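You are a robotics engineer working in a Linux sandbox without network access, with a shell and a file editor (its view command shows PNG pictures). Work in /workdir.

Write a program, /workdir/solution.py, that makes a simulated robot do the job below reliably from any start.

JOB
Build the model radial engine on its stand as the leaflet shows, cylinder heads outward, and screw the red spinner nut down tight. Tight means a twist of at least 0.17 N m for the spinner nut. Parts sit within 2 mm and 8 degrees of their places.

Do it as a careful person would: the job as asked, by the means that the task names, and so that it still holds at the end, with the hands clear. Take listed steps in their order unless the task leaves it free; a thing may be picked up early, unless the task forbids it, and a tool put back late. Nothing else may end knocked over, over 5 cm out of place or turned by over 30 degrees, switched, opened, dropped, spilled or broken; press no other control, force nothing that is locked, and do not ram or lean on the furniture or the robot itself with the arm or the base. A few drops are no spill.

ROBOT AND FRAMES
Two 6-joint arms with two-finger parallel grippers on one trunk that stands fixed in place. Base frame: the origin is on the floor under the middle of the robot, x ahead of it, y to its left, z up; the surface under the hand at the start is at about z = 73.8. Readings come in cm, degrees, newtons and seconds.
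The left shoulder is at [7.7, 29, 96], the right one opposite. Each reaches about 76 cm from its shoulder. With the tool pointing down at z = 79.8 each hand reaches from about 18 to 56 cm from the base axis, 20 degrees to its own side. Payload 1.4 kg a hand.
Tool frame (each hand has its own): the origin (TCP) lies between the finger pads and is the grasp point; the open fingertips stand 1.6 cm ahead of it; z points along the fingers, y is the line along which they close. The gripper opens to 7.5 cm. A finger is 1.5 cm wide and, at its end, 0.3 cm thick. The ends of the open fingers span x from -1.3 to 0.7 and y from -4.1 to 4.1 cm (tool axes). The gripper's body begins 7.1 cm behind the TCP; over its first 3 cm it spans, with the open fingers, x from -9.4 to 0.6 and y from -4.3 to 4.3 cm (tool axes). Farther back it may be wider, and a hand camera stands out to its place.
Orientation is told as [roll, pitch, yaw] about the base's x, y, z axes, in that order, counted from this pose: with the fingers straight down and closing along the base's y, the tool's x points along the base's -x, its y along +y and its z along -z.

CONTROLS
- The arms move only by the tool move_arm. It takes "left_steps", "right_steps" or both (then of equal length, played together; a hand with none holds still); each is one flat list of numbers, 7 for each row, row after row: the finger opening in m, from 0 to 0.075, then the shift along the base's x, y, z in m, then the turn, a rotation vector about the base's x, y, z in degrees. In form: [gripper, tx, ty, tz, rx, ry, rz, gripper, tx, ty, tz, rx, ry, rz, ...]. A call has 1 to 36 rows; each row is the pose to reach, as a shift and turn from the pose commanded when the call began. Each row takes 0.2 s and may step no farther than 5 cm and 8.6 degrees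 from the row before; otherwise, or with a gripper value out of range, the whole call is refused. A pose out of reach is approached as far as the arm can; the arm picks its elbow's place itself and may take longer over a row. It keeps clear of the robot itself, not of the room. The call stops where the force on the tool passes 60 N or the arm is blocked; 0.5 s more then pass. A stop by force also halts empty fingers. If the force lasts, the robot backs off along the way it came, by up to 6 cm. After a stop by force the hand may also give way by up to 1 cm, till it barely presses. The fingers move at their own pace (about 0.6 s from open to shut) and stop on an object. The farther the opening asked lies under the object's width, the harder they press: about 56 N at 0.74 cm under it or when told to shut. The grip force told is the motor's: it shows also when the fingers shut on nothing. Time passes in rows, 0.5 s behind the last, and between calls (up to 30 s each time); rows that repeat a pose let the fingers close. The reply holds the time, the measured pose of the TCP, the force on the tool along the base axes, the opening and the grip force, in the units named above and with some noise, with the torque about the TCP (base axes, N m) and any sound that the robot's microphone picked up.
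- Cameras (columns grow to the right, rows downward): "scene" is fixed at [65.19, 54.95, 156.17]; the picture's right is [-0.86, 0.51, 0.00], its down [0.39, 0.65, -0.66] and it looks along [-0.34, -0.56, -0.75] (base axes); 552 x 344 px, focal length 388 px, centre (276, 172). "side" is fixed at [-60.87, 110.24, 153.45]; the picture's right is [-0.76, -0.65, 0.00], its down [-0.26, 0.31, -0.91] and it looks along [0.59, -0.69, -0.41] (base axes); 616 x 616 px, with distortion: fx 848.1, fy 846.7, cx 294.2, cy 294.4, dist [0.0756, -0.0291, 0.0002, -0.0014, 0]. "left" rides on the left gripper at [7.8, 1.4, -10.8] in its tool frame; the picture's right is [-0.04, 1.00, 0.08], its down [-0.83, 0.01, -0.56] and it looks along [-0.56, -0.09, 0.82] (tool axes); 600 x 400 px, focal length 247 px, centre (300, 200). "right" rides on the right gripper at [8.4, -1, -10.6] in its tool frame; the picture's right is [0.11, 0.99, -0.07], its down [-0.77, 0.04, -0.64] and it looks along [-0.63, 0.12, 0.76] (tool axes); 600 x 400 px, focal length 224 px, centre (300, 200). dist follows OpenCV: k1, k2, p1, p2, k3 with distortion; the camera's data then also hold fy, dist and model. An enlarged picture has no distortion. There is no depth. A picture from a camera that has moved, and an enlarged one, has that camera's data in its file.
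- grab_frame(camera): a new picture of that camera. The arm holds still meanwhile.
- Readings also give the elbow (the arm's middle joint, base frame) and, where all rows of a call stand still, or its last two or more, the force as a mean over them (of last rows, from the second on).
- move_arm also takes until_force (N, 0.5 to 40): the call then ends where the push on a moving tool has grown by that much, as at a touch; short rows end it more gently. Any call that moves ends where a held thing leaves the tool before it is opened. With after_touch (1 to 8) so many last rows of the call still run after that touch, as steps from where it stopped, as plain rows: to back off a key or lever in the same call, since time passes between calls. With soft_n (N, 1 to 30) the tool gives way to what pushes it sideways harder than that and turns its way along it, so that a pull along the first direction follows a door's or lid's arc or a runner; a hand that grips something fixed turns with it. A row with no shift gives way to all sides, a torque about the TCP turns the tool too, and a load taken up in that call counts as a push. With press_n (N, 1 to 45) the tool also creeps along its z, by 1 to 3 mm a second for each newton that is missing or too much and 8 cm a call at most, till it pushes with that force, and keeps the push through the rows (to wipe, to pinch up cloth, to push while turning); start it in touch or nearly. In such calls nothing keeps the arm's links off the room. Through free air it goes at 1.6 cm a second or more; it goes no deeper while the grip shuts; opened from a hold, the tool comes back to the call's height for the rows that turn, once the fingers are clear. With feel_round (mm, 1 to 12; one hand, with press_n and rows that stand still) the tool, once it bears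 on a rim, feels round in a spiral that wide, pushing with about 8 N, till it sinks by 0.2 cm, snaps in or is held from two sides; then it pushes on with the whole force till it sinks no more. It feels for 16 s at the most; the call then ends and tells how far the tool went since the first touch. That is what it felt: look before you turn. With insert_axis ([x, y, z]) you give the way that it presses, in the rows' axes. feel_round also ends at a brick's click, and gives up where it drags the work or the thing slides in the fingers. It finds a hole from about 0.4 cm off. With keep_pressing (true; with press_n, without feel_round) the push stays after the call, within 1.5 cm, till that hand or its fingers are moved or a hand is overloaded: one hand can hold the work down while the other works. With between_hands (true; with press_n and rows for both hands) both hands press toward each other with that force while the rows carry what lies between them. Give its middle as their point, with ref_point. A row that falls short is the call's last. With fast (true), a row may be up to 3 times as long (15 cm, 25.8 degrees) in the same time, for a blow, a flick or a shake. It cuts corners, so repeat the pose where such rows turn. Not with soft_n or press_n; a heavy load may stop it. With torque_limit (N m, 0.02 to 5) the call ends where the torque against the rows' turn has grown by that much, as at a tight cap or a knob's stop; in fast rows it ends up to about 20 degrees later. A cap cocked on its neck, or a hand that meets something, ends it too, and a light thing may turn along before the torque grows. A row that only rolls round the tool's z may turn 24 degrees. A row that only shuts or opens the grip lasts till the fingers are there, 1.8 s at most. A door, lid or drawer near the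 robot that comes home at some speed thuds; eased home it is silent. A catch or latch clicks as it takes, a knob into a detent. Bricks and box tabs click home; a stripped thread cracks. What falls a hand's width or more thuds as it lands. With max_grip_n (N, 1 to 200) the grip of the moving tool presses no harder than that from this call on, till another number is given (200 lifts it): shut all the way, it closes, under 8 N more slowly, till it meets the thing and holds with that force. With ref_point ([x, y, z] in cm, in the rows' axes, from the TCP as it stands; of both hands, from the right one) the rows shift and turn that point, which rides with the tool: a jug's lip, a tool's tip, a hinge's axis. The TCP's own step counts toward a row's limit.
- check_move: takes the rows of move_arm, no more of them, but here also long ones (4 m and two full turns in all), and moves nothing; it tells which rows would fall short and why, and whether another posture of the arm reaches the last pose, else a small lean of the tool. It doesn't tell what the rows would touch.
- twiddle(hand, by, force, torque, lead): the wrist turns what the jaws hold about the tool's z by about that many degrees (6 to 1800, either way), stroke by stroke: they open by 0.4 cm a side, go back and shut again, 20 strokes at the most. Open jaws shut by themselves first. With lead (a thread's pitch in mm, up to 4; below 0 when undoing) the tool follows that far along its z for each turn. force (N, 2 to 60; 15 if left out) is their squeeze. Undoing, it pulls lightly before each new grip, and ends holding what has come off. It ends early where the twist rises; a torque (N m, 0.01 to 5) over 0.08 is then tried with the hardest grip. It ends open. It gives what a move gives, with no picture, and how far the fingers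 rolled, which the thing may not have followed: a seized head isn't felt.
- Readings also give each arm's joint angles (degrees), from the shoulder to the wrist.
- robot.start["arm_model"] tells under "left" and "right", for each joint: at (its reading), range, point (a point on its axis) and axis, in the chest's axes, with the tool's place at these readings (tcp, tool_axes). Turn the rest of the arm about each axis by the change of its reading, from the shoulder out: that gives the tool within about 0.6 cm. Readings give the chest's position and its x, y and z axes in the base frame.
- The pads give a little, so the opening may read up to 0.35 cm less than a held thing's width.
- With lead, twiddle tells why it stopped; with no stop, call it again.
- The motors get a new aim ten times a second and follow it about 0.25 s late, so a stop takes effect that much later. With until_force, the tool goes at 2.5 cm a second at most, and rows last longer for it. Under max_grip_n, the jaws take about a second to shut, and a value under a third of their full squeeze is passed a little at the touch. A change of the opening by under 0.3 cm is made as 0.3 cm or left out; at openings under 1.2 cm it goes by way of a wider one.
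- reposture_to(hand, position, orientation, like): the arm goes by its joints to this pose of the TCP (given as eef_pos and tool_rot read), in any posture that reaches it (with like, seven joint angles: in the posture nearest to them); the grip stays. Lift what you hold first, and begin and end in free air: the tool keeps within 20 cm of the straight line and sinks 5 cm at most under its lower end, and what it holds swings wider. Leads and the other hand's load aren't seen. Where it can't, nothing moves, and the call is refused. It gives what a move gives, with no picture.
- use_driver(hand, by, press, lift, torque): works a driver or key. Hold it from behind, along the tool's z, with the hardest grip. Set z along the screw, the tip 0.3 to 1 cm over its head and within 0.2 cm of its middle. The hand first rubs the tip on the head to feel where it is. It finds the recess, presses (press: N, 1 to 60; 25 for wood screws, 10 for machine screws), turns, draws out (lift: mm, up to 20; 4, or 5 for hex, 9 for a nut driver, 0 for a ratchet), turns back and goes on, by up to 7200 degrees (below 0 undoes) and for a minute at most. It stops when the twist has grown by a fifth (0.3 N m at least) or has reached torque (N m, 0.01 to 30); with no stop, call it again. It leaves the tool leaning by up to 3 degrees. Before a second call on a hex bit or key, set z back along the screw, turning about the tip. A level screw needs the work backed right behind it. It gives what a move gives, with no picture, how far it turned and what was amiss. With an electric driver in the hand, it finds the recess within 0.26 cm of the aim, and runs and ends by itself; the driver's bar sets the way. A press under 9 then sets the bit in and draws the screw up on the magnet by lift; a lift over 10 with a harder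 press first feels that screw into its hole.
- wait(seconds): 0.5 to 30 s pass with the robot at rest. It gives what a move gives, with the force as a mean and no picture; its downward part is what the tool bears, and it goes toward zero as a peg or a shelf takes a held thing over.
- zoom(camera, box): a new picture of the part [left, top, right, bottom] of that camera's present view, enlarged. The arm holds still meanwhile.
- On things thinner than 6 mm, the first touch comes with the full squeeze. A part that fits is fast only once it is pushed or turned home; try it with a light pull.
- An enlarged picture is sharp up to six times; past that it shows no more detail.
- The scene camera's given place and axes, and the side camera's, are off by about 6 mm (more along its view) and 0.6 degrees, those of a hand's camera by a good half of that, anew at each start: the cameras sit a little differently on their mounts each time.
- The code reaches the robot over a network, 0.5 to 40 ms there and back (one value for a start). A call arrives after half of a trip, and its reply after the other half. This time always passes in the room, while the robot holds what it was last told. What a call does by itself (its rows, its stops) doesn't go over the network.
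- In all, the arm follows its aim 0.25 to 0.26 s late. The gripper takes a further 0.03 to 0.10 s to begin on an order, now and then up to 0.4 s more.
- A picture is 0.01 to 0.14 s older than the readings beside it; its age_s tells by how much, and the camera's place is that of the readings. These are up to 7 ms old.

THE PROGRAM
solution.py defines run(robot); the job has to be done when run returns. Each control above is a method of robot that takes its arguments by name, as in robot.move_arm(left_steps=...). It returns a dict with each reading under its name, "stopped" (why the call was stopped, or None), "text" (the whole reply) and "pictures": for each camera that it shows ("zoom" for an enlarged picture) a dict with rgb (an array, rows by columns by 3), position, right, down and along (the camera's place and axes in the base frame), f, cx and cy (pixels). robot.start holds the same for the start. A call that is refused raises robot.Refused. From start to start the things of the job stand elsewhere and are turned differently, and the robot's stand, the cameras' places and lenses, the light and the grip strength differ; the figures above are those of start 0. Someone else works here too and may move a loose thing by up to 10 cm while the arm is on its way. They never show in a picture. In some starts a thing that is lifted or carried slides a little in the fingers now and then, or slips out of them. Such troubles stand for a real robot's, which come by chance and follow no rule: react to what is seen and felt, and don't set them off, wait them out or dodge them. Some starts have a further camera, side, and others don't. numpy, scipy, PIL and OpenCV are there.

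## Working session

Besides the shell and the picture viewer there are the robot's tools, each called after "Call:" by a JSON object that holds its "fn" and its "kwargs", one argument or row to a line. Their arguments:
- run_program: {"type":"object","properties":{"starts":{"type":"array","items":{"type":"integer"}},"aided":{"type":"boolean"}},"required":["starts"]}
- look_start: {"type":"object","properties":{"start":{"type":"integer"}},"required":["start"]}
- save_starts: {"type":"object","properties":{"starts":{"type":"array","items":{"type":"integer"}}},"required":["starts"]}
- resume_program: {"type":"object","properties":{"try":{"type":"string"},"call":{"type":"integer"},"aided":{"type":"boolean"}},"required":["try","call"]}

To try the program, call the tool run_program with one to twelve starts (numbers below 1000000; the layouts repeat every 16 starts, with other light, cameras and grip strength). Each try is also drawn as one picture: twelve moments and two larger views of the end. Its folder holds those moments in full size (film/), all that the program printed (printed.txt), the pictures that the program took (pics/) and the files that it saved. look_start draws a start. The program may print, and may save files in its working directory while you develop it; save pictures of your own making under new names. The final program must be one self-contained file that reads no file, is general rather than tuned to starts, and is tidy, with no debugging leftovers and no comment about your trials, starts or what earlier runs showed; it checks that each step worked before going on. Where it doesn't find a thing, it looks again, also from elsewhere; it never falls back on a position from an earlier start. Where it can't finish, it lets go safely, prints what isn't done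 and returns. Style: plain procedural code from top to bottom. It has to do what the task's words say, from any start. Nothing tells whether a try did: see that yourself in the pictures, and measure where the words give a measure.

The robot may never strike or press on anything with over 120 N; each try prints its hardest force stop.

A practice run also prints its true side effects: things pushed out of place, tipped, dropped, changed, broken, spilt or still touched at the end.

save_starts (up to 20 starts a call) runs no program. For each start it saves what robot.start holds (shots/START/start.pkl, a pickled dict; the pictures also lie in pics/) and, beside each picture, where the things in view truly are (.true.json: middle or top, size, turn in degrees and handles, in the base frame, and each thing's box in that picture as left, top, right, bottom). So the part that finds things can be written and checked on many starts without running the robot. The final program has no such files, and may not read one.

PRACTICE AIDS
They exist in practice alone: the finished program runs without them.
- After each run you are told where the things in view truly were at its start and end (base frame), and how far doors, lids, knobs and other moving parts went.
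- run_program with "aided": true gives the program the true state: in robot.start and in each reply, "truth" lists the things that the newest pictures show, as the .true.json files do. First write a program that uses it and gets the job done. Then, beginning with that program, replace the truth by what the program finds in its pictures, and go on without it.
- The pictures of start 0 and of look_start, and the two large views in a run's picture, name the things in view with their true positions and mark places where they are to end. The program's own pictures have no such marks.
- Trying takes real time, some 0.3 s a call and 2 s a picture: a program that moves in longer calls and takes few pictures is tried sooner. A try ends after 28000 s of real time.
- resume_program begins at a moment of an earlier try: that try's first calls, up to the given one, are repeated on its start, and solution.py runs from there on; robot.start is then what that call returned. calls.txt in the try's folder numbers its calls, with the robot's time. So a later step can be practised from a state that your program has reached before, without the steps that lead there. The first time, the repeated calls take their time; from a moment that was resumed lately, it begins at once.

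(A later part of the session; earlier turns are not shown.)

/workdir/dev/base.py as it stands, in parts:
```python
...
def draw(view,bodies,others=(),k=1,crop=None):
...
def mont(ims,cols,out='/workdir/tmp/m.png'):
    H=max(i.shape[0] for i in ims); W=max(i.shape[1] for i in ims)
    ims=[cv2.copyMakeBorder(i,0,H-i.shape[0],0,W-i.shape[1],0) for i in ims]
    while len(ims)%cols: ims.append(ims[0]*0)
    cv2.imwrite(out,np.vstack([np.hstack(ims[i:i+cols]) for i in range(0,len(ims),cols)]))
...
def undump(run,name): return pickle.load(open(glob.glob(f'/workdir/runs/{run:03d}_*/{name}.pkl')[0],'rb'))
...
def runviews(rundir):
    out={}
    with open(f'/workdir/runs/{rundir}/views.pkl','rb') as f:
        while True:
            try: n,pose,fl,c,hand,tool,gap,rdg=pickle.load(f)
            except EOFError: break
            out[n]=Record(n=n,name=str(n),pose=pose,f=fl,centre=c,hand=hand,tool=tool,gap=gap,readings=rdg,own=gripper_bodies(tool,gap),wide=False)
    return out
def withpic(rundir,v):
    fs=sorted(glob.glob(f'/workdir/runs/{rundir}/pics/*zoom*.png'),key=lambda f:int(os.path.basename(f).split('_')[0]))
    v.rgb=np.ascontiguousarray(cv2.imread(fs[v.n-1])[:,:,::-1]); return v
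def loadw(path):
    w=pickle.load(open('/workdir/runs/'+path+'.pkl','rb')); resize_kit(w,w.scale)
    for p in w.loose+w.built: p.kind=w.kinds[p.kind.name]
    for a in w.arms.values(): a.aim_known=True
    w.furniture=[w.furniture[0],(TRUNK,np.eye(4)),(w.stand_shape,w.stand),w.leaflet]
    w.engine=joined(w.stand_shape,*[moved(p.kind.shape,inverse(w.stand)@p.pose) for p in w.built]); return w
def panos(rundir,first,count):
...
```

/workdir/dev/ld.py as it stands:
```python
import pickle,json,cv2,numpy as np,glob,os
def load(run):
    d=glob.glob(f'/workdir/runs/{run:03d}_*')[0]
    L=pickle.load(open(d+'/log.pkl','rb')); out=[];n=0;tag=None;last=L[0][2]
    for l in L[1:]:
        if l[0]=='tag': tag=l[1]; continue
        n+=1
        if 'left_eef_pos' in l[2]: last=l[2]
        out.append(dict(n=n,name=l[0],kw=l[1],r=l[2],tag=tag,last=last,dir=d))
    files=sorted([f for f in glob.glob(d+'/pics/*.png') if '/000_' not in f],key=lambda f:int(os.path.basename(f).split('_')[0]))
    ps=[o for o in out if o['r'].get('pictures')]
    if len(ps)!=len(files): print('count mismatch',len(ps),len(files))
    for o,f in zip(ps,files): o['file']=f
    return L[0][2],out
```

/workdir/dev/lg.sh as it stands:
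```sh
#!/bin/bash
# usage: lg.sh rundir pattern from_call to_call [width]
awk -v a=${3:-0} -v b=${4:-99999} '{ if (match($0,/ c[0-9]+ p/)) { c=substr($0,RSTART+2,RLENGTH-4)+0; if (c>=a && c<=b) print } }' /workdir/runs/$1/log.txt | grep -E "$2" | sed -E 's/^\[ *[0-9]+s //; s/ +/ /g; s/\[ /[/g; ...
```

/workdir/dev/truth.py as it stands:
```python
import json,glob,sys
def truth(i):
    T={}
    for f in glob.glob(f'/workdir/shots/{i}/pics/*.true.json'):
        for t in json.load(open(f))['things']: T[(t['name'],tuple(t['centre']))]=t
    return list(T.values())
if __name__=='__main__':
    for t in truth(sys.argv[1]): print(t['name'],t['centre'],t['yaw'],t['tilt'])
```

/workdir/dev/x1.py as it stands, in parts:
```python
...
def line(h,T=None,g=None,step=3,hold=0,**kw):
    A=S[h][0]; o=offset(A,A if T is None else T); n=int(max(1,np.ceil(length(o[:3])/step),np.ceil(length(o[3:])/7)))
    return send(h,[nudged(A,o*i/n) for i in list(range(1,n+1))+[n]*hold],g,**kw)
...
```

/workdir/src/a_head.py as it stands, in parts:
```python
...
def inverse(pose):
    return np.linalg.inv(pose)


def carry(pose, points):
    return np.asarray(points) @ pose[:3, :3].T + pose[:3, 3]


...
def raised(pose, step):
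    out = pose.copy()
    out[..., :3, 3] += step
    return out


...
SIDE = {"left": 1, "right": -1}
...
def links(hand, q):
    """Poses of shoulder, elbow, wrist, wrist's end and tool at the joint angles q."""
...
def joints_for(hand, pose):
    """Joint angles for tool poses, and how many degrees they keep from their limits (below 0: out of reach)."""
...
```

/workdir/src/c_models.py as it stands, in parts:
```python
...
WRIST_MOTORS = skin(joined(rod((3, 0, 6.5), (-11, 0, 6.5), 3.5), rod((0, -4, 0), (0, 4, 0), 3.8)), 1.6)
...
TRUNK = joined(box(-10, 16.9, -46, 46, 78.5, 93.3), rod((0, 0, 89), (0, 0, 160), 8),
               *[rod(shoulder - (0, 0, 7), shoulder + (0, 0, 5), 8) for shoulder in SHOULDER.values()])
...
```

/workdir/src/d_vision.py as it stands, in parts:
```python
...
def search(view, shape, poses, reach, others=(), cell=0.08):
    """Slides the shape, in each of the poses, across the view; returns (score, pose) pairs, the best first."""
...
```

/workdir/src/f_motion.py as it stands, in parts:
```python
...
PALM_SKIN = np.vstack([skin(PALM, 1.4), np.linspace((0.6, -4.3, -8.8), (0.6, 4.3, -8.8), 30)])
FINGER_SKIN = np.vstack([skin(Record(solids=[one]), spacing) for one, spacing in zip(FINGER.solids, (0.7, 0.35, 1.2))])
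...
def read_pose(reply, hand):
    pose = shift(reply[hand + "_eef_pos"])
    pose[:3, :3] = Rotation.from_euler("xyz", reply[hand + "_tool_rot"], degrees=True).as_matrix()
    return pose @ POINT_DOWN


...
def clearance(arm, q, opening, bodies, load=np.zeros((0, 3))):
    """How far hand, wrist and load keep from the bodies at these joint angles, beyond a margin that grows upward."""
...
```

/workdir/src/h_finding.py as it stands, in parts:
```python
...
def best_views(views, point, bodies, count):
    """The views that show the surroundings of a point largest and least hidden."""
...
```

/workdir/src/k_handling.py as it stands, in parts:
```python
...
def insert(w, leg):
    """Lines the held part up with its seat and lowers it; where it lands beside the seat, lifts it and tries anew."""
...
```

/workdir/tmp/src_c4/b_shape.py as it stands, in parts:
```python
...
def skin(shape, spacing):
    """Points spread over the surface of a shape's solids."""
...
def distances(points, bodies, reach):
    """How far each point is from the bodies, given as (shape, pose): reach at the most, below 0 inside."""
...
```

```bash
cd /workdir && grep -h "meet the" runs/024_start13/log.txt runs/024_start3/log.txt | grep STOPPED | cut -c1-330; sed -n '698,706p' runs/024_start14/calls.txt | cut -c1-400; sh dev/lg.sh 024_start14 'calibration' 0 100 400; cat > tmp/t3.py <<'E'
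exec(open('/workdir/dev/base.py').read())
w=loadw('024_start15/w385')
V=panos('024_start15',164,6)
p=w.loose[0]; print(p.pose, carry(inverse(w.board),p.pose[:3,3]), w.edges, w.stand[2,3])
near=best_views(V,p.pose[:3,3],[],3)
V14=runviews('024_start14'); v=withpic('024_start14',V14[398])
mont([draw(v,[(p.kind.shape,p.pose)],k=3,crop=(500,400)) for v in near]+[v.rgb[:,:,::-1]],2)
E
python3 tmp/t3.py
```

```text
698 889.1 s move_arm
699 890.2 s move_arm
700 890.3 s zoom
701 891.2 s move_arm
702 892.3 s move_arm
703 893.0 s move_arm
704 893.1 s zoom
705 894.7 s reposture_to
706 895.5 s move_arm
c72 p54] calibration [2.1 3.06 2.76 0. 0. 3.68 -0.07 0.25 0.05 -0.48 -1.45 2.52 3.08 -0. 0.58 -0.05 0.32 0.09 -0. 0.05 -0.05 0. 0.11 -0.09 -0.35 -1.87 0.53 -1.85 0. 0.53 -0.05 0.12 0.14
[[  0.992  -0.012  -0.125  65.966]
 [ -0.118   0.26   -0.958 -37.904]
 [  0.045   0.966   0.256  74.475]
 [  0.      0.      0.      1.   ]] [ 10.188 -41.377   0.06 ] [np.float64(-15.600000000000048), np.float64(15.79999999999984), np.float64(-39.599999999999824), np.float64(39.00000000000129)] 74.4154698824247
```

View /workdir/tmp/m.png

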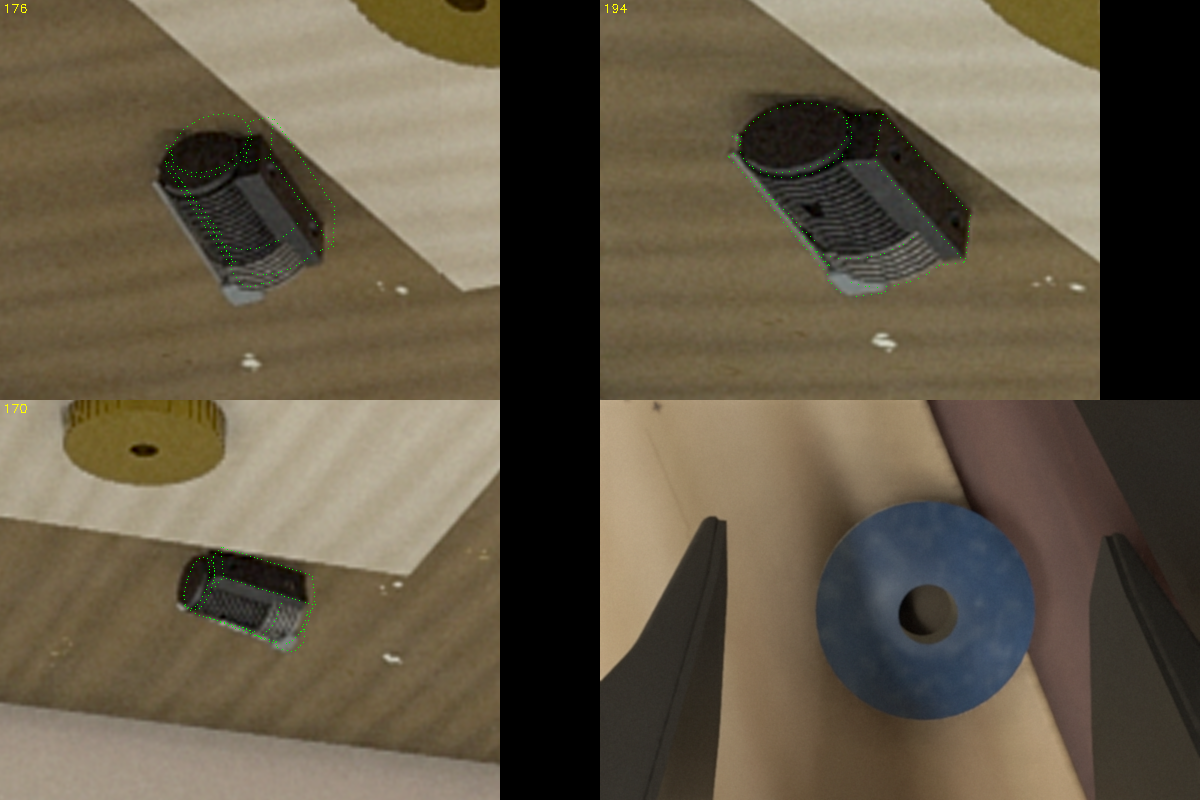

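```bash
cd /workdir && grep -h "STOPPED None" runs/024_start13/log.txt runs/024_start3/log.txt | cut -c1-260; cat > tmp/t3.py <<'E'
exec(open('/workdir/dev/base.py').read())
for c in (704,706,708,712):
    w=loadw(f'024_start14/w{c}'); a=w.arms['right']
    print(a.readings,a.q-a.readings, read_pose(w.reply,'right')[:3,3], a.tool[:3,3], w.reply['right_tool_rot'], a.gap)
    T=[(TRUNK,np.eye(4))]
    print(clearance(a,a.readings,a.gap,T),clearance(a,a.q,a.gap,T))
    L=links('right',a.readings)
    for nm,P in (('skin',carry(L[4],a.skin)),('wrist',carry(L[2],WRIST_MOTORS)),('fing',carry(L[4],np.vstack([FINGER_SKIN+(0,a.gap/2,0),(FINGER_SKIN+(0,a.gap/2,0))*(1,-1,1)])))):
        d=distances(P,T,20); print('  ',nm,d.min(),P[d.argmin()], carry(inverse(L[4]),P[d.argmin()]))
print([x for x in a.failed[-2:]])
print(w.reply['text'])
E
python3 tmp/t3.py; ls runs/017_start0 runs/018_start0 runs/019_start0 runs/020_start0 runs/021_start0; ls tmp/*.py | head -50
```

```text
[ 259s c170 p102] STOPPED None [('right hand out of reach, approached as far as the arm can', 'row 17 (row 17: joint 4 at its end (1 is at the shoulder); short by 0.6 cm and 0.0 degrees)')]
[ 457s c294 p160] STOPPED None [('right hand out of reach, approached as far as the arm can', 'row 15 (row 15: joint 4 at its end (1 is at the shoulder); short by 0.6 cm and 0.0 degrees)')]
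[ 847s c491 p245] STOPPED None [('right hand out of reach, approached as far as the arm can', 'row 13 (row 13: joint 4 at its end (1 is at the shoulder); short by 0.7 cm and 1.0 degrees)')]
[1859s c688 p299] STOPPED None [('right hand out of reach, approached as far as the arm can', 'row 9 (row 9: joint 4 at its end (1 is at the shoulder); short by 1.2 cm and 3.0 degrees)')]
[ 173s c119 p83] STOPPED None [('left hand out of reach, approached as far as the arm can', 'row 21 (row 21: joint 4 at its end (1 is at the shoulder); short by 0.7 cm and 1.0 degrees)')]
[ 690s c418 p272] STOPPED None [('left hand out of reach, approached as far as the arm can', 'row 8 (row 8: joint 4 at its end (1 is at the shoulder); short by 0.6 cm and 1.0 degrees)')]
[ 791s c485 p299] STOPPED None [('left hand out of reach, approached as far as the arm can', 'row 6 (row 6: joint 4 at its end (1 is at the shoulder); short by 0.4 cm and 1.0 degrees)')]
[ 29.889  21.845 134.408  52.84  103.89  -23.585] [ 0.109  0.285 -0.373 -1.93   0.563 -1.849] [ 19.59 -28.7   82.25] [ 20.519 -28.524  81.77 ] [0.2, 31.9, 57.2] 4.85
[-0.386] [0.385]
   skin 0.8762863499636921 [ 17.776 -23.698  88.602] [ 0.6  4.3 -7.1]
   wrist 5.376272972250099 [ 22.276 -17.79   94.111] [ -2.763   3.749 -15.695]
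   fing -0.28628549252044877 [ 16.614 -28.365  81.359] [0.625 2.721 1.45 ]
[ 30.032  21.729 134.43   52.857 103.884 -23.412] [ 0.109  0.285 -0.373 -1.93   0.563 -1.849] [ 19.57 -28.72  82.26] [ 20.51  -28.475  81.795] [0.1, 31.9, 56.9] 4.85
[-0.393] [0.367]
   skin 0.8525744956989207 [ 17.753 -23.65   88.621] [ 0.6  4.3 -7.1]
   wrist 5.338653886888391 [ 22.239 -17.754  94.146] [ -2.752   3.744 -15.695]
   fing -0.2927745250921632 [ 16.607 -28.318  81.376] [0.625 2.721 1.45 ]
[ 29.998  21.878 134.318  52.903 103.875 -23.235] [ 0.109  0.286 -0.373 -1.93   0.563 -1.849] [ 19.59 -28.64  82.26] [ 20.518 -28.463  81.779] [0.0, 31.9, 56.9] 4.85
[-0.383] [0.388]
   skin 0.8777929274968841 [ 17.778 -23.621  88.599] [ 0.6  4.3 -7.1]
   wrist 5.381795514539071 [ 22.282 -17.743  94.121] [ -2.74    3.738 -15.695]
   fing -0.28254559030851567 [ 16.617 -28.296  81.36 ] [0.625 2.721 1.45 ]
[ 30.197  21.868 134.374  52.865 103.86  -22.725] [ 0.109  0.286 -0.373 -1.93   0.563 -1.849] [ 19.53 -28.58  82.25] [ 20.457 -28.401  81.769] [-0.3, 31.9, 56.5] 4.85
[-0.437] [0.328]
   skin 0.8158120049563209 [ 17.716 -23.538  88.57 ] [ 0.6  4.3 -7.1]
   wrist 5.32079158205341 [ 22.221 -17.697  94.111] [ -2.707   3.723 -15.694]
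   fing -0.33727680185631215 [ 16.563 -28.226  81.338] [0.625 2.721 1.45 ]
[array([[ -0.62 ,  -0.698,  -0.358,  20.622],
       [ -0.605,   0.716,  -0.349, -27.577],
       [  0.5  ,   0.   ,  -0.866,  77.16 ],
       [  0.   ,   0.   ,   0.   ,   1.   ]]), array([[ -0.443,  -0.86 ,  -0.255,  20.504],
       [ -0.744,   0.511,  -0.43 , -27.484],
       [  0.5  ,   0.   ,  -0.866,  77.16 ],
       [  0.   ,   0.   ,   0.   ,   1.   ]])]
t: 902.3
left_eef_pos: [26.31, 36.35, 110.1]
left_tool_rot: [-1.4, -19.6, 12.1]
left_wrist_force: [2.3, -0.3, 2.0]
left_torque: [0.09, 0.01, 0.02]
left_finger_gap: 6.54
left_grip_force: 0.1
left_joint angles: [-18.9, -14.0, 0.0, 87.8, 86.9, 86.4, -6.4]
left_elbow: [1.81, 28.61, 121.6]
right_eef_pos: [19.53, -28.58, 82.25]
right_tool_rot: [-0.3, 31.9, 56.5]
right_wrist_force: [-1.0, -2.2, 0.2]
right_torque: [-0.03, -0.01, 0.06]
right_finger_gap: 4.85
right_grip_force: 0.1
right_joint angles: [30.3, 21.8, 0.0, 134.4, 52.9, 103.8, -22.7]
right_elbow: [16.21, -24.0, 120.5]
right hand out of reach, approached as far as the arm can: row 1 (row 1: the arm would meet the robot's body; short by 0.9 cm and 1.0 degrees)
right joints allow a turn about the tool's z of: [120.0, 0.0]
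chest position: [-0.0, 0.01, 95.99]
chest axes: [[1.0, 0.0, 0.0], [0.0, 1.0, 0.0], [0.0, 0.0, 1.0]]
runs/017_start0:
calls.txt
film
film.png
log.txt
o0001.jpg
o0002.jpg
o0003.jpg
o0004.jpg
o0005.jpg
o0006.jpg
o0007.jpg
o0008.jpg
o0009.jpg
o0010.jpg
o0011.jpg
o0012.jpg
o0013.jpg
o0014.jpg
o0015.jpg
o0016.jpg
o0017.jpg
o0018.jpg
o0019.jpg
o0020.jpg
o0021.jpg
o0022.jpg
o0023.jpg
o0024.jpg
o0025.jpg
o0026.jpg
o0027.jpg
o0028.jpg
o0029.jpg
o0030.jpg
o0031.jpg
o0032.jpg
o0033.jpg
o0034.jpg
o0035.jpg
o0036.jpg
o0037.jpg
o0038.jpg
o0039.jpg
o0040.jpg
o0041.jpg
o0042.jpg
o0043.jpg
o0044.jpg
o0045.jpg
o0046.jpg
o0047.jpg
o0048.jpg
pics
printed.txt
solution.py
views.pkl

runs/018_start0:
calls.txt
film
film.png
pics
printed.txt
sc.pkl
solution.py

runs/019_start0:
calls.txt
film
film.png
log.txt
o0001.jpg
o0002.jpg
o0003.jpg
o0004.jpg
o0005.jpg
o0006.jpg
o0007.jpg
o0008.jpg
o0009.jpg
o0010.jpg
o0011.jpg
o0012.jpg
o0013.jpg
o0014.jpg
o0015.jpg
o0016.jpg
o0017.jpg
o0018.jpg
o0019.jpg
o0020.jpg
o0021.jpg
o0022.jpg
o0023.jpg
o0024.jpg
o0025.jpg
o0026.jpg
o0027.jpg
o0028.jpg
o0029.jpg
o0030.jpg
o0031.jpg
o0032.jpg
o0033.jpg
o0034.jpg
o0035.jpg
o0036.jpg
o0037.jpg
o0038.jpg
o0039.jpg
o0040.jpg
o0041.jpg
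o0042.jpg
o0043.jpg
o0044.jpg
o0045.jpg
o0046.jpg
o0047.jpg
o0048.jpg
o0049.jpg
o0050.jpg
o0051.jpg
o0052.jpg
o0053.jpg
o0054.jpg
o0055.jpg
o0056.jpg
o0057.jpg
o0058.jpg
o0059.jpg
o0060.jpg
o0061.jpg
o0062.jpg
o0063.jpg
o0064.jpg
o0065.jpg
o0066.jpg
o0067.jpg
o0068.jpg
o0069.jpg
o0070.jpg
o0071.jpg
o0072.jpg
o0073.jpg
o0074.jpg
o0075.jpg
o0076.jpg
o0077.jpg
o0078.jpg
o0079.jpg
o0080.jpg
o0081.jpg
o0082.jpg
o0083.jpg
o0084.jpg
o0085.jpg
o0086.jpg
o0087.jpg
o0088.jpg
o0089.jpg
o0090.jpg
o0091.jpg
o0092.jpg
o0093.jpg
o0094.jpg
o0095.jpg
o0096.jpg
o0097.jpg
o0098.jpg
o0099.jpg
o0100.jpg
o0101.jpg
o0102.jpg
o0103.jpg
o0104.jpg
o0105.jpg
o0106.jpg
o0107.jpg
o0108.jpg
o0109.jpg
o0110.jpg
o0111.jpg
o0112.jpg
o0113.jpg
o0114.jpg
o0115.jpg
o0116.jpg
o0117.jpg
o0118.jpg
o0119.jpg
o0120.jpg
o0121.jpg
o0122.jpg
o0123.jpg
o0124.jpg
o0125.jpg
o0126.jpg
o0127.jpg
o0128.jpg
o0129.jpg
o0130.jpg
o0131.jpg
o0132.jpg
o0133.jpg
o0134.jpg
o0135.jpg
o0136.jpg
o0137.jpg
o0138.jpg
o0139.jpg
o0140.jpg
o0141.jpg
o0142.jpg
o0143.jpg
o0144.jpg
o0145.jpg
o0146.jpg
o0147.jpg
o0148.jpg
o0149.jpg
o0150.jpg
o0151.jpg
o0152.jpg
o0153.jpg
o0154.jpg
o0155.jpg
o0156.jpg
o0157.jpg
o0158.jpg
o0159.jpg
o0160.jpg
o0161.jpg
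o0162.jpg
o0163.jpg
o0164.jpg
o0165.jpg
o0166.jpg
o0167.jpg
o0168.jpg
o0169.jpg
o0170.jpg
o0171.jpg
o0172.jpg
o0173.jpg
o0174.jpg
o0175.jpg
o0176.jpg
o0177.jpg
o0178.jpg
o0179.jpg
o0180.jpg
o0181.jpg
o0182.jpg
o0183.jpg
o0184.jpg
o0185.jpg
o0186.jpg
o0187.jpg
o0188.jpg
o0189.jpg
o0190.jpg
o0191.jpg
o0192.jpg
o0193.jpg
o0194.jpg
o0195.jpg
o0196.jpg
o0197.jpg
o0198.jpg
o0199.jpg
o0200.jpg
o0201.jpg
o0202.jpg
o0203.jpg
o0204.jpg
o0205.jpg
o0206.jpg
o0207.jpg
o0208.jpg
o0209.jpg
o0210.jpg
o0211.jpg
o0212.jpg
o0213.jpg
o0214.jpg
o0215.jpg
o0216.jpg
o0217.jpg
o0218.jpg
o0219.jpg
o0220.jpg
o0221.jpg
o0222.jpg
o0223.jpg
o0224.jpg
o0225.jpg
o0226.jpg
o0227.jpg
o0228.jpg
o0229.jpg
o0230.jpg
o0231.jpg
o0232.jpg
o0233.jpg
o0234.jpg
o0235.jpg
o0236.jpg
o0237.jpg
o0238.jpg
o0239.jpg
o0240.jpg
o0241.jpg
o0242.jpg
o0243.jpg
o0244.jpg
o0245.jpg
o0246.jpg
o0247.jpg
o0248.jpg
o0249.jpg
o0250.jpg
o0251.jpg
o0252.jpg
o0253.jpg
o0254.jpg
o0255.jpg
o0256.jpg
o0257.jpg
o0258.jpg
o0259.jpg
o0260.jpg
o0261.jpg
o0262.jpg
o0263.jpg
o0264.jpg
o0265.jpg
o0266.jpg
o0267.jpg
o0268.jpg
o0269.jpg
o0270.jpg
o0271.jpg
o0272.jpg
o0273.jpg
o0274.jpg
o0275.jpg
o0276.jpg
o0277.jpg
o0278.jpg
o0279.jpg
o0280.jpg
o0281.jpg
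o0282.jpg
o0283.jpg
o0284.jpg
o0285.jpg
o0286.jpg
o0287.jpg
o0288.jpg
o0289.jpg
o0290.jpg
o0291.jpg
o0292.jpg
o0293.jpg
o0294.jpg
o0295.jpg
pics
printed.txt
solution.py
views.pkl
w105.key
w105.pkl
w132.key
w132.pkl
w152.key
w152.pkl
w174.key
w174.pkl
w196.key
w196.pkl
w219.key
w219.pkl
w259.key
w259.pkl
w287.key
w287.pkl
w307.key
w307.pkl
w331.key
w331.pkl
w356.key
w356.pkl
w377.key
w377.pkl
w400.key
w400.pkl
w422.key
w422.pkl
w452.key
w452.pkl
w547.key
w547.pkl
w569.key
w569.pkl
w659.key
w659.pkl
w73.key
w73.pkl

runs/020_start0:
calls.txt
film
film.png
log.txt
o0001.jpg
o0002.jpg
o0003.jpg
o0004.jpg
o0005.jpg
o0006.jpg
o0007.jpg
o0008.jpg
o0009.jpg
o0010.jpg
o0011.jpg
o0012.jpg
o0013.jpg
o0014.jpg
o0015.jpg
o0016.jpg
o0017.jpg
o0018.jpg
o0019.jpg
o0020.jpg
o0021.jpg
o0022.jpg
o0023.jpg
o0024.jpg
o0025.jpg
o0026.jpg
o0027.jpg
o0028.jpg
o0029.jpg
o0030.jpg
o0031.jpg
o0032.jpg
o0033.jpg
o0034.jpg
o0035.jpg
o0036.jpg
pics
printed.txt
solution.py
views.pkl

runs/021_start0:
calls.txt
film
film.png
log.txt
o0001.jpg
o0002.jpg
o0003.jpg
o0004.jpg
o0005.jpg
o0006.jpg
o0007.jpg
o0008.jpg
o0009.jpg
o0010.jpg
o0011.jpg
o0012.jpg
o0013.jpg
o0014.jpg
o0015.jpg
o0016.jpg
o0017.jpg
o0018.jpg
o0019.jpg
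o0020.jpg
o0021.jpg
o0022.jpg
o0023.jpg
o0024.jpg
o0025.jpg
o0026.jpg
o0027.jpg
o0028.jpg
o0029.jpg
o0030.jpg
pics
printed.txt
solution.py
views.pkl
tmp/e.py
tmp/far.py
tmp/far2.py
tmp/fi.py
tmp/fk.py
tmp/kin.py
tmp/kp.py
tmp/l.py
tmp/m.py
tmp/p1.py
tmp/p10.py
tmp/p11.py
tmp/p2.py
tmp/p3.py
tmp/p4.py
tmp/p5.py
tmp/p6.py
tmp/p7.py
tmp/p8.py
tmp/p9.py
tmp/pa.py
tmp/pb.py
tmp/pc.py
tmp/pd.py
tmp/pe.py
tmp/pre.py
tmp/pv.py
tmp/r.py
tmp/st.py
tmp/st2.py
tmp/t1.py
tmp/t10.py
tmp/t11.py
tmp/t12.py
tmp/t14.py
tmp/t2.py
tmp/t20.py
tmp/t21.py
tmp/t22.py
tmp/t23.py
tmp/t24.py
tmp/t3.py
tmp/t4.py
tmp/t5.py
tmp/t6.py
tmp/t7.py
tmp/t8.py
tmp/t9.py
tmp/tr.py
tmp/wall.py
```

```bash
cd /workdir && tail -22 runs/018_start0/solution.py | cut -c1-220; grep -l "sc" tmp/*.py | xargs grep -l "018\|undump(18" 
```

```text
    resize_kit(w, w.scale)
    for p in w.loose + w.built + [a.held for a in w.arms.values() if a.held]: p.kind = w.kinds[p.kind.name]
    take_in(w, robot.start); return w

def run(robot):
    robot=Counted(robot)
    w=Record(robot=robot,arms={h:new_arm(h,robot.start) for h in SIDE},built=[],loose=[],furniture=[]); take_in(w,robot.start)
    rng=np.random.default_rng(1); out=[]
    for hand in SIDE:
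        arm=w.arms[hand]; s=SIDE[hand]; park(w,w.arms[OTHER[hand]]); travel(w,arm,shift(38,20*s,88)@POINT_DOWN)
        n=0
        while n<220:
            y=rng.uniform(-28,55)*s; z=rng.choice([75,75,77,80,85,92]); R=spin(0,rng.normal()*12)@spin(2,rng.uniform(-180,180))@spin(1,-rng.uniform(-30,45))@POINT_DOWN
            A=shift(38,y,z)@R; xs=np.arange(38,12,-.5); room=joints_for(hand,np.array([shift(x,y,z)@R for x in xs]))[1]
            k=(np.cumsum(room<3)==0).sum()
            if k<24: continue
            qs=np.linspace(arm.q,joints_for(hand,A)[0],6)[1:]; B=shift(xs[k-1],y,z)@R
            st=np.array([offset(arm.aim,T) for T in [*tool_at(hand,qs),B]]); n+=1
            try: r=robot.check_move(**{hand+'_steps':np.c_[np.full(6,.05),st[:,:3]/100,st[:,3:]].ravel().tolist()})
            except robot.Refused as e: note(e); continue
            out.append((hand,A,B,r['text']))
    dump('sc',out)
tmp/t20.py
```

```bash
cd /workdir && cat > tmp/t3.py <<'E'
exec(open('/workdir/dev/base.py').read())
import re
D=undump(18,'sc'); w=loadw('024_start14/w704')
rows=[]
for hand,A,B,text in D:
    m=re.search(r"row 6: the arm would meet the robot's body; short by ([\d.]+) cm and ([\d.]+) deg",text)
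    if not m or 'row 5' in text or 'row 4' in text: continue
    if float(m[2])>1: continue
    T=raised(B,(float(m[1]),0,0)); q=joints_for(hand,T)[0]; L=links(hand,q); a=w.arms[hand]
    r=[*T[:3,3]]
    for nm,P in (('palm',carry(T,PALM_SKIN)),('cam',carry(T,a.skin[len(PALM_SKIN):])),('wrist',carry(L[2],WRIST_MOTORS)),*[('f',carry(T,np.vstack([FINGER_SKIN+(0,g/2,0),(FINGER_SKIN+(0,g/2,0))*(1,-1,1)]))) for g in (0,5,7.5)]):
        r.append(distances(P,[(TRUNK,np.eye(4))],20).min())
    rows.append(r)
R=np.array(rows); R=R[np.argsort(R[:,3:6].min(1)-R[:,7])[::-1]]
np.set_printoptions(precision=1); print(len(R)); print(R[:22]); print(np.percentile(R[:,3:6].min(1),[0,10,50,90,100]))
E
python3 tmp/t3.py
```

```text
369
[[ 15.2  18.9  92.    1.2   5.4   4.1  -2.5  -2.6  -2.4]
 [ 16.7 -31.9  92.    0.7   2.9   5.8  -0.9  -2.9  -3.2]
 [ 15.8  24.9  92.    0.7   3.7   6.1  -1.9  -2.9  -2.8]
 [ 14.8 -40.1  92.    0.2   4.    3.5  -2.6  -3.2  -3.4]
 [ 17.7  22.2  92.    1.    3.4   4.5  -0.   -2.2  -2.8]
 [ 15.5  25.6  92.   -0.   -0.3   5.1  -2.   -3.   -3. ]
 [ 19.6  45.5  85.    2.9   4.    8.7   1.5   0.2  -0.4]
 [ 17.4  35.1  92.    0.2   4.2   5.6  -0.4  -2.4  -2.9]
 [ 18.3 -18.9  92.    0.9   4.5   2.   -0.   -1.6  -2.6]
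 [ 19.5 -46.2  85.    1.9   3.7   8.4   0.9  -0.6  -1.4]
 [ 17.4  37.7  92.    0.1   3.7   2.5  -0.3  -2.4  -3.2]
 [ 18.1  25.3  92.    0.6   2.8   4.    0.3  -1.8  -2.8]
 [ 21.    2.2  85.   -0.3   4.1   5.4  -1.4  -2.6  -2.8]
 [ 17.9  -3.   85.    1.8   3.4   5.8  -0.   -0.3  -0.5]
 [ 16.5  40.6  92.    0.2   2.6   4.   -1.3  -1.8  -2.2]
 [ 20.6  -5.   85.   -0.1   4.4   6.1  -1.5  -2.   -2.5]
 [ 21.2  -2.8  85.   -1.9   3.5   4.2  -3.8  -3.8  -3.7]
 [ 21.   -1.8  85.    0.5   4.5   4.9   0.   -1.3  -2. ]
 [ 19.8  -0.   85.    2.1   3.6   7.    1.8   0.3  -0.4]
 [ 18.5  32.6  92.    0.3   4.    5.4   0.4  -1.4  -2.5]
 [ 19.3  26.1  92.   -0.8   3.6   3.6  -1.1  -2.6  -2.6]
 [ 13.9 -46.7  85.    0.2   2.4   4.5  -0.5  -1.5  -0.8]]
[-7.4 -4.  -1.   1.5  2.9]
```

```bash
cd /workdir && ls shots | tr '\n' ' '; cat dev/truth.py; python3 - <<'E'
import sys,glob,json,os; sys.path.insert(0,'dev')
import numpy as np
from truth import truth
print(truth(14)[2])
for i in sorted(map(int,os.listdir('shots'))):
    if i%16 in (14,15,2):
        T=truth(i); k=[x for x in T[0] if 'mid' in x][0]
        print(i,[(t['name'][:3]+t['name'][-3:],*[round(x) for x in t[k][:2]]) for t in T if t[k][0]<25 or t[k][0]>65 or 'stand' in t['name']])
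E
```

```text
0 1 10 11 12 13 14 15 16 2 26 3 31 4 5 6 7 8 9 import json,glob,sys
def truth(i):
    T={}
    for f in glob.glob(f'/workdir/shots/{i}/pics/*.true.json'):
        for t in json.load(open(f))['things']: T[(t['name'],tuple(t['centre']))]=t
    return list(T.values())
if __name__=='__main__':
    for t in truth(sys.argv[1]): print(t['name'],t['centre'],t['yaw'],t['tilt'])
{'name': 'finned cylinder', 'centre': [45.9, -45.6, 76.0], 'size': [5.0, 2.6, 2.8], 'yaw': -144.0, 'tilt': 0, 'foot_top_z': [74.6, 77.4]}Traceback (most recent call last):
  File "<stdin>", line 7, in <module>
IndexError: list index out of range
```

```bash
cd /workdir && python3 - <<'E'
import sys,glob,json,os; sys.path.insert(0,'dev')
from truth import truth
for i in sorted(map(int,os.listdir('shots')),key=lambda i:(i%16,i)):
    T=truth(i); k='centre'
    print(i,' '.join(f"{t['name'].split()[-1][:4]}({t[k][0]:.0f},{t[k][1]:.0f}{',T%d'%t['tilt'] if t['tilt'] else ''})" for t in T if t[k][0]<24 or t[k][0]>65 or 'stand' in t['name'] or t['tilt']>3))
E
```

```text
0 stan(47,-1) gear(49,-44,T12) cove(25,12,T17)
16 stan(47,-1) gear(49,-44,T12) cove(25,12,T17)
1 stan(42,-10) cyli(25,9,T12) cove(25,1,T12)
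2 stan(42,-8) cyli(22,-21) gear(21,-40)
3 stan(46,-21) cyli(23,-40,T17)
4 stan(45,3) cove(22,19,T12)
5 stan(56,-10) cyli(35,-16,T16) cyli(68,27)
6 stan(56,-0) cyli(34,-21,T16) cove(36,19,T11)
7 stan(41,-5) cove(23,-10,T14)
8 stan(47,-5)
9 stan(51,-21) cyli(32,-9,T15) ring(58,-57,T11)
10 stan(49,-2) cyli(32,27,T105)
26 stan(49,-2) cyli(32,27,T105)
11 stan(57,2)
12 stan(47,1) cyli(31,-17,T15) cyli(31,21,T15)
13 stan(49,-11)
14 stan(39,-4) cyli(22,-15) cyli(21,10,T17) cove(23,-35) case(20,-28)
15 stan(52,2) cyli(66,-20) cyli(66,-40,T75)
31 stan(52,2) cyli(66,-20) cyli(67,-41,T104)
```

```bash
cd /workdir && cat > tmp/t3.py <<'E'
exec(open('/workdir/dev/base.py').read())
import re
D=undump(18,'sc'); w=loadw('019_start0/w73') if 0 else loadw('024_start14/w704')
S=[]
for hand,A,B,text in D:
    m=re.search(r"row 6: the arm would meet the robot's body; short by ([\d.]+) cm and ([\d.]+) deg",text)
    if not m or 'row 5' in text or 'row 4' in text or float(m[2])>1: continue
    T=raised(B,(float(m[1]),0,0)); q=joints_for(hand,T)[0]; L=links(hand,q); a=w.arms[hand]
    if not 16<T[1,3]*SIDE[hand]<40: continue
    S.append((T,carry(T,PALM_SKIN),carry(T,a.skin[len(PALM_SKIN):]),carry(L[2],WRIST_MOTORS),*[carry(T,np.vstack([FINGER_SKIN+(0,g/2,0),(FINGER_SKIN+(0,g/2,0))*(1,-1,1)])) for g in (0,7.5)]))
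print(len(S))
ims=[]
for c in range(1,6):
    im=np.full((560,320,3),255,'uint8')
    for s in S:
        P=s[c]; u=((P[:,0]-8)*20).astype(int); v=((100-P[:,2])*20).astype(int); k=(u>=0)&(u<320)&(v>=0)&(v<560); im[v[k],u[k]]=0
    cv2.rectangle(im,(0,int((100-93.3)*20)),(int(8.9*20),int(21.5*20)),(0,0,255)); cv2.putText(im,['','palm','cam','wrist','f0','f7.5'][c],(3,14),0,.5,(255,0,0)); ims.append(im)
mont(ims,5)
print(D[5][3])
E
python3 tmp/t3.py
```

```text
151
left hand would fall short: row 6 (row 6: the arm would meet the robot's body; short by 10.2 cm and 0.0 degrees; no clear posture reaches the last pose from here)
```

View /workdir/tmp/m.png

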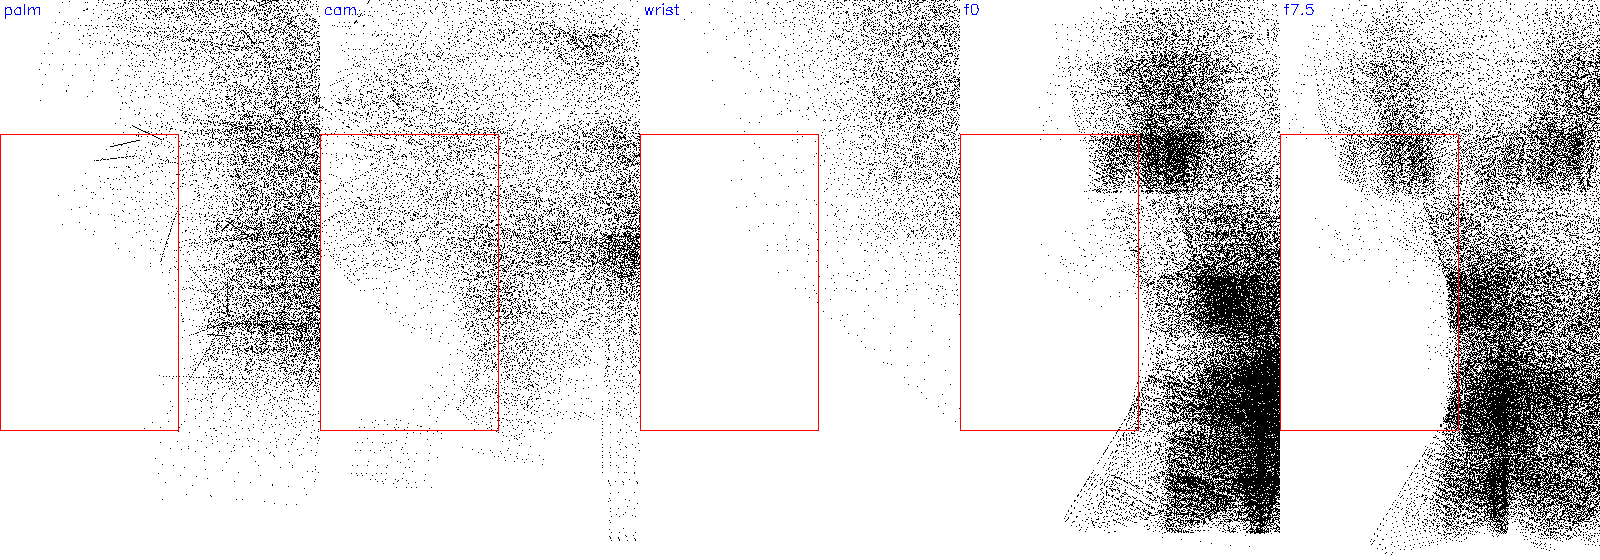

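```bash
cd /workdir && cat > tmp/t3.py <<'E'
exec(open('/workdir/dev/base.py').read())
import re
D=undump(18,'sc')
S=[]
for hand,A,B,text in D:
    m=re.search(r"row 6: the arm would meet the robot's body; short by ([\d.]+) cm and ([\d.]+) deg",text)
    if not m or 'row 5' in text or 'row 4' in text or float(m[2])>1: continue
    T=raised(B,(float(m[1]),0,0))
    S.append(carry(T,np.vstack([PALM_SKIN,FINGER_SKIN+(0,3.75,0),(FINGER_SKIN+(0,3.75,0))*(1,-1,1)])))
P0=np.vstack(S); ims=[]
for lo,hi in ((76,78.5),(80,85),(86,87.5),(88,90),(90,92),(92,94),(94,98),(98,106)):
    im=np.full((200,720,3),255,'uint8'); P=P0[(P0[:,2]>lo)&(P0[:,2]<hi)]
    u=(abs(P[:,1])*12).astype(int); v=((P[:,0]-6)*12).astype(int); k=(u>=0)&(u<720)&(v>=0)&(v<190); im[v[k],u[k]]=0
    for x in (12,14,16): cv2.line(im,(0,(x-6)*12),(720,(x-6)*12),(200,200,255))
    for y in range(0,60,10): cv2.line(im,(y*12,0),(y*12,200),(200,200,255))
    cv2.putText(im,f'{lo}-{hi}',(3,14),0,.5,(255,0,0)); ims.append(im)
mont(ims,2)
E
python3 tmp/t3.py
```

```text
(no output)
```

View /workdir/tmp/m.png

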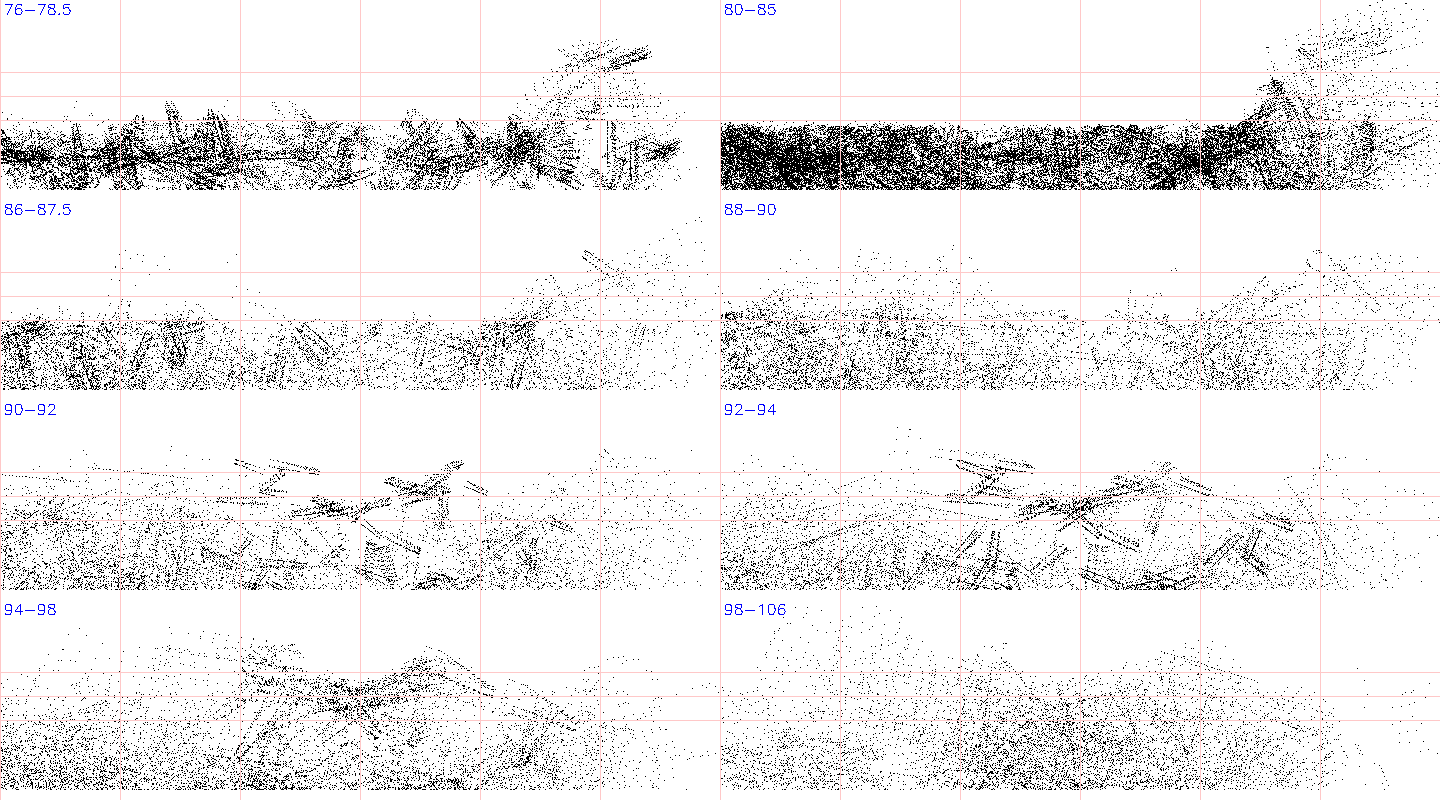

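View /workdir/start0/pics/000_side.png

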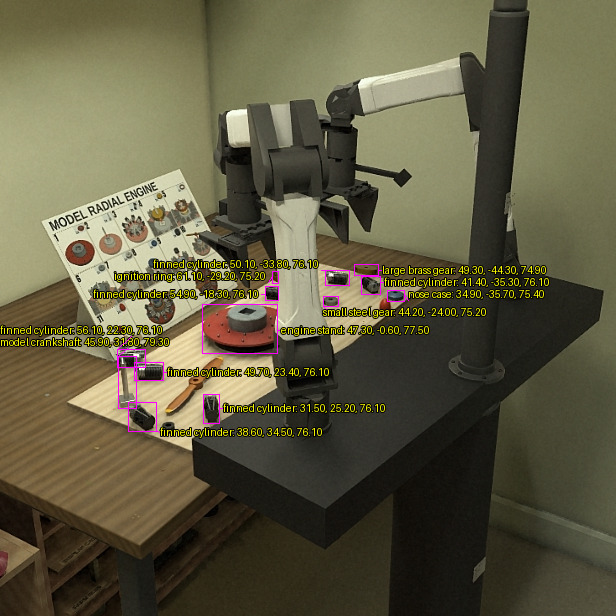

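```bash
cd /workdir && f() { grep -B$3 -A$4 -E "$2" runs/$1/log.txt | grep -v checkpoint | sed -E 's/^\[ *[0-9]+s //; s/ +/ /g; s/\[ /[/g; s/ \]/]/g; s/np.float64//g' | cut -c1-${5:-140}; echo; }; f 024_start14 LOST 5 0; f 024_start3 'LOST' 7 0; f 024_start6 LOST 8 0;  f 024_start5 'BAD GRIP' 4 1; f 024_start15 'BAD GRIP' 4 1; for s in 14 3 2; do f 024_start$s 'NOT THERE' 2 4 200; done
```

```text
c478 p269] lying brass gear 0.71 [-0.41 0. 0.31 -0.22 0.23 0.] lean 0.32 z 0.31
c480 p269] at [0. 0.04 -0.03 0.08 0.19 0.23]
c481 p269] shut 5.14 5.43 [-0.05 0.05 -0.05 0.15 0.25 0.23]
c482 p269] KEY stopped in row 7 (left hand) the held thing left the tool; the commanded pose is now the measured one
c482 p269] STOPPED stopped in row 7 (left hand): the held thing left the tool; the commanded pose is now the measured one []
c483 p269] LOST brass gear [25.46 29.67 80.75]

c177 p131] plan cylinder 12 [45.05 -49.15] [('r', 0.7, 23), ('r', 0.7, 23)] 
c179 p132] lying cylinder 0.8 [-0.33 0.39 0.3 1.32 -0.35 0.15] lean 1.37 z 0.3
c181 p132] at [-0.03 -0.09 0.05 -0.12 0.25 0.]
c182 p132] shut 2.69 2.84 [-0.05 -0. -0.07 -0.07 0.14 -0.16]
c184 p133] held [0.77] 2538 [0.06 -0.01 0.04 0.95 -0.23 0.28] gap 2.69 
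c185 p133] KEY stopped in row 7 (right hand) the held thing left the tool; the commanded pose is now the measured one
c185 p133] STOPPED stopped in row 7 (right hand): the held thing left the tool; the commanded pose is now the measured one []
c186 p133] LOST cylinder [51.02 -39.95 83.58]

c171 p103] held [0.75] 2257 [-0. 0.01 0. -0.41 -0. -0.04] gap 2.86 
c174 p103] plan cylinder 13 [40.13 -9.49] [('l', 2.0, 44), ('l', 3.4, 44)] 
c178 p104] lying cylinder 0.83 [-0.14 -0.13 0.31 -0.16 -0.25 -0.67] lean 0.29 z 0.31
c181 p104] at [0.12 -0.05 0.11 -0.12 -0.09 -0.06]
c182 p104] shut 2.78 2.92 [0.1 -0.03 0.08 -0.12 -0.09 -0.06]
c183 p104] KEY stopped in row 7 (left hand) the held thing left the tool; the commanded pose is now the measured one
c183 p104] STOPPED stopped in row 7 (left hand): the held thing left the tool; the commanded pose is now the measured one []
c184 p104] LOST cylinder [40.33 -9.75 80.33]
--
c429 p230] held [0.81] 2234 [-0.01 0. -0. -0.12 -0.31 -0.15] gap 5.59 
c432 p230] plan cylinder 2 [40.25 -7.49] [('r', 0.3, 14), ('r', 0.7, 14)] 
c435 p231] lying cylinder 0.85 [0.25 -0.04 0.27 -1.05 -0.45 0.27] lean 1.14 z 0.27
c437 p231] at [0.02 0.01 -0.07 0.03 -0.02 -0.06]
c438 p231] shut 2.86 2.92 [0.03 0. -0.06 0.03 -0.02 -0.06]
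c439 p231] KEY stopped in row 7 (right hand) the held thing left the tool; the commanded pose is now the measured one
c439 p231] STOPPED stopped in row 7 (right hand): the held thing left the tool; the commanded pose is now the measured one []
c440 p231] LOST cylinder [39.1 -8.29 80.55]

c402 p200] plan gear cover 2 [40.43 25.48] [('r', 2.5, 45), ('r', 1.8, 44)] 
c405 p201] lying gear cover 0.86 [-0.26 0.14 0.75 1.08 0.27 0.] lean 1.11 z 0.75
c409 p201] shut 6.62 5.52 [0.27 0.27 2.87 0.6 -0.41 -0.18]
c409 p201] BAD GRIP 6.62
c412 p202] lying gear cover 0.85 [0.1 -0.03 0.08 1.07 0.19 0.] lean 1.08 z 0.84

c149 p92] plan cylinder 21 [62.68 -10.82] [('r', 2.2, 33), ('r', 1.9, 33)] 
c152 p93] lying cylinder 0.81 [-0.26 -0.06 0.1 0.84 -0.92 -0.] lean 1.25 z 0.1
c156 p93] shut 3.81 2.67 [-0.1 -0.56 2.86 -0.23 -0.37 -0.12]
c156 p93] BAD GRIP 3.81
c159 p94] lying cylinder 0.82 [0.08 -0.06 0.12 0.76 -0.85 -0.03] lean 1.13 z 0.22

c226 p130] plan cylinder 30 [31.52 -39.32] [('r', 0.4, 14), ('r', 0.4, 14)] 
c230 p131] lying cylinder 0.28 [-0.64 -3.88 -0.48 -16.26 -11.54 -46.89] lean 19.38 z -0.48
c230 p131] NOT THERE
c230 p131] LOOK AGAIN
c274 p167] doubtful [('brass gear', 0.71, array([26., 30., 75.]))]
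c332 p215] doubtful [('brass gear', 0.7, array([26., 30., 75.])), ('steel gear', 0.66, array([32., -33., 75.]))]

c93 p64] plan cylinder 8 [50.38 -47.68] [('r', 0.7, 23), ('r', 0.7, 23)] 
c96 p65] lying cylinder 0.34 [-2.11 2.21 0.7 51.07 29.46 86.68] lean 52.93 z 0.7
c96 p65] NOT THERE
c96 p65] LOOK AGAIN
c119 p83] KEY left hand out of reach, approached as far as the arm can row 21 (row 21: joint 4 at its end (1 is at the shoulder); short by 0.7 cm and 1.0 degrees)
c119 p83] STOPPED None [('left hand out of reach, approached as far as the arm can', 'row 21 (row 21: joint 4 at its end (1 is at the shoulder); short by 0.7 cm and 1.0 degrees)')]

c173 p99] plan cylinder 13 [41. 19.66] [('l', 0.3, 14), ('l', 0.8, 15)] 
c176 p100] lying cylinder 0.42 [3.5 -1.31 0.67 7.38 -6.07 97.99] lean 8.43 z 0.67
c176 p100] NOT THERE
c176 p100] LOOK AGAIN
c219 p136] doubtful []
c219 p136] found [('cylinder', [52.1, 28.1, 74.3], 0, 0.79), ('cylinder', [26.5, -8.3, 74.3], 0, 0.78), ('cylinder', [54.6, 11.9, 74.3], 0, 0.79), ('cylinder', [44.4, -46.4, 74.3], 0, 0.79), ('cylinde
```

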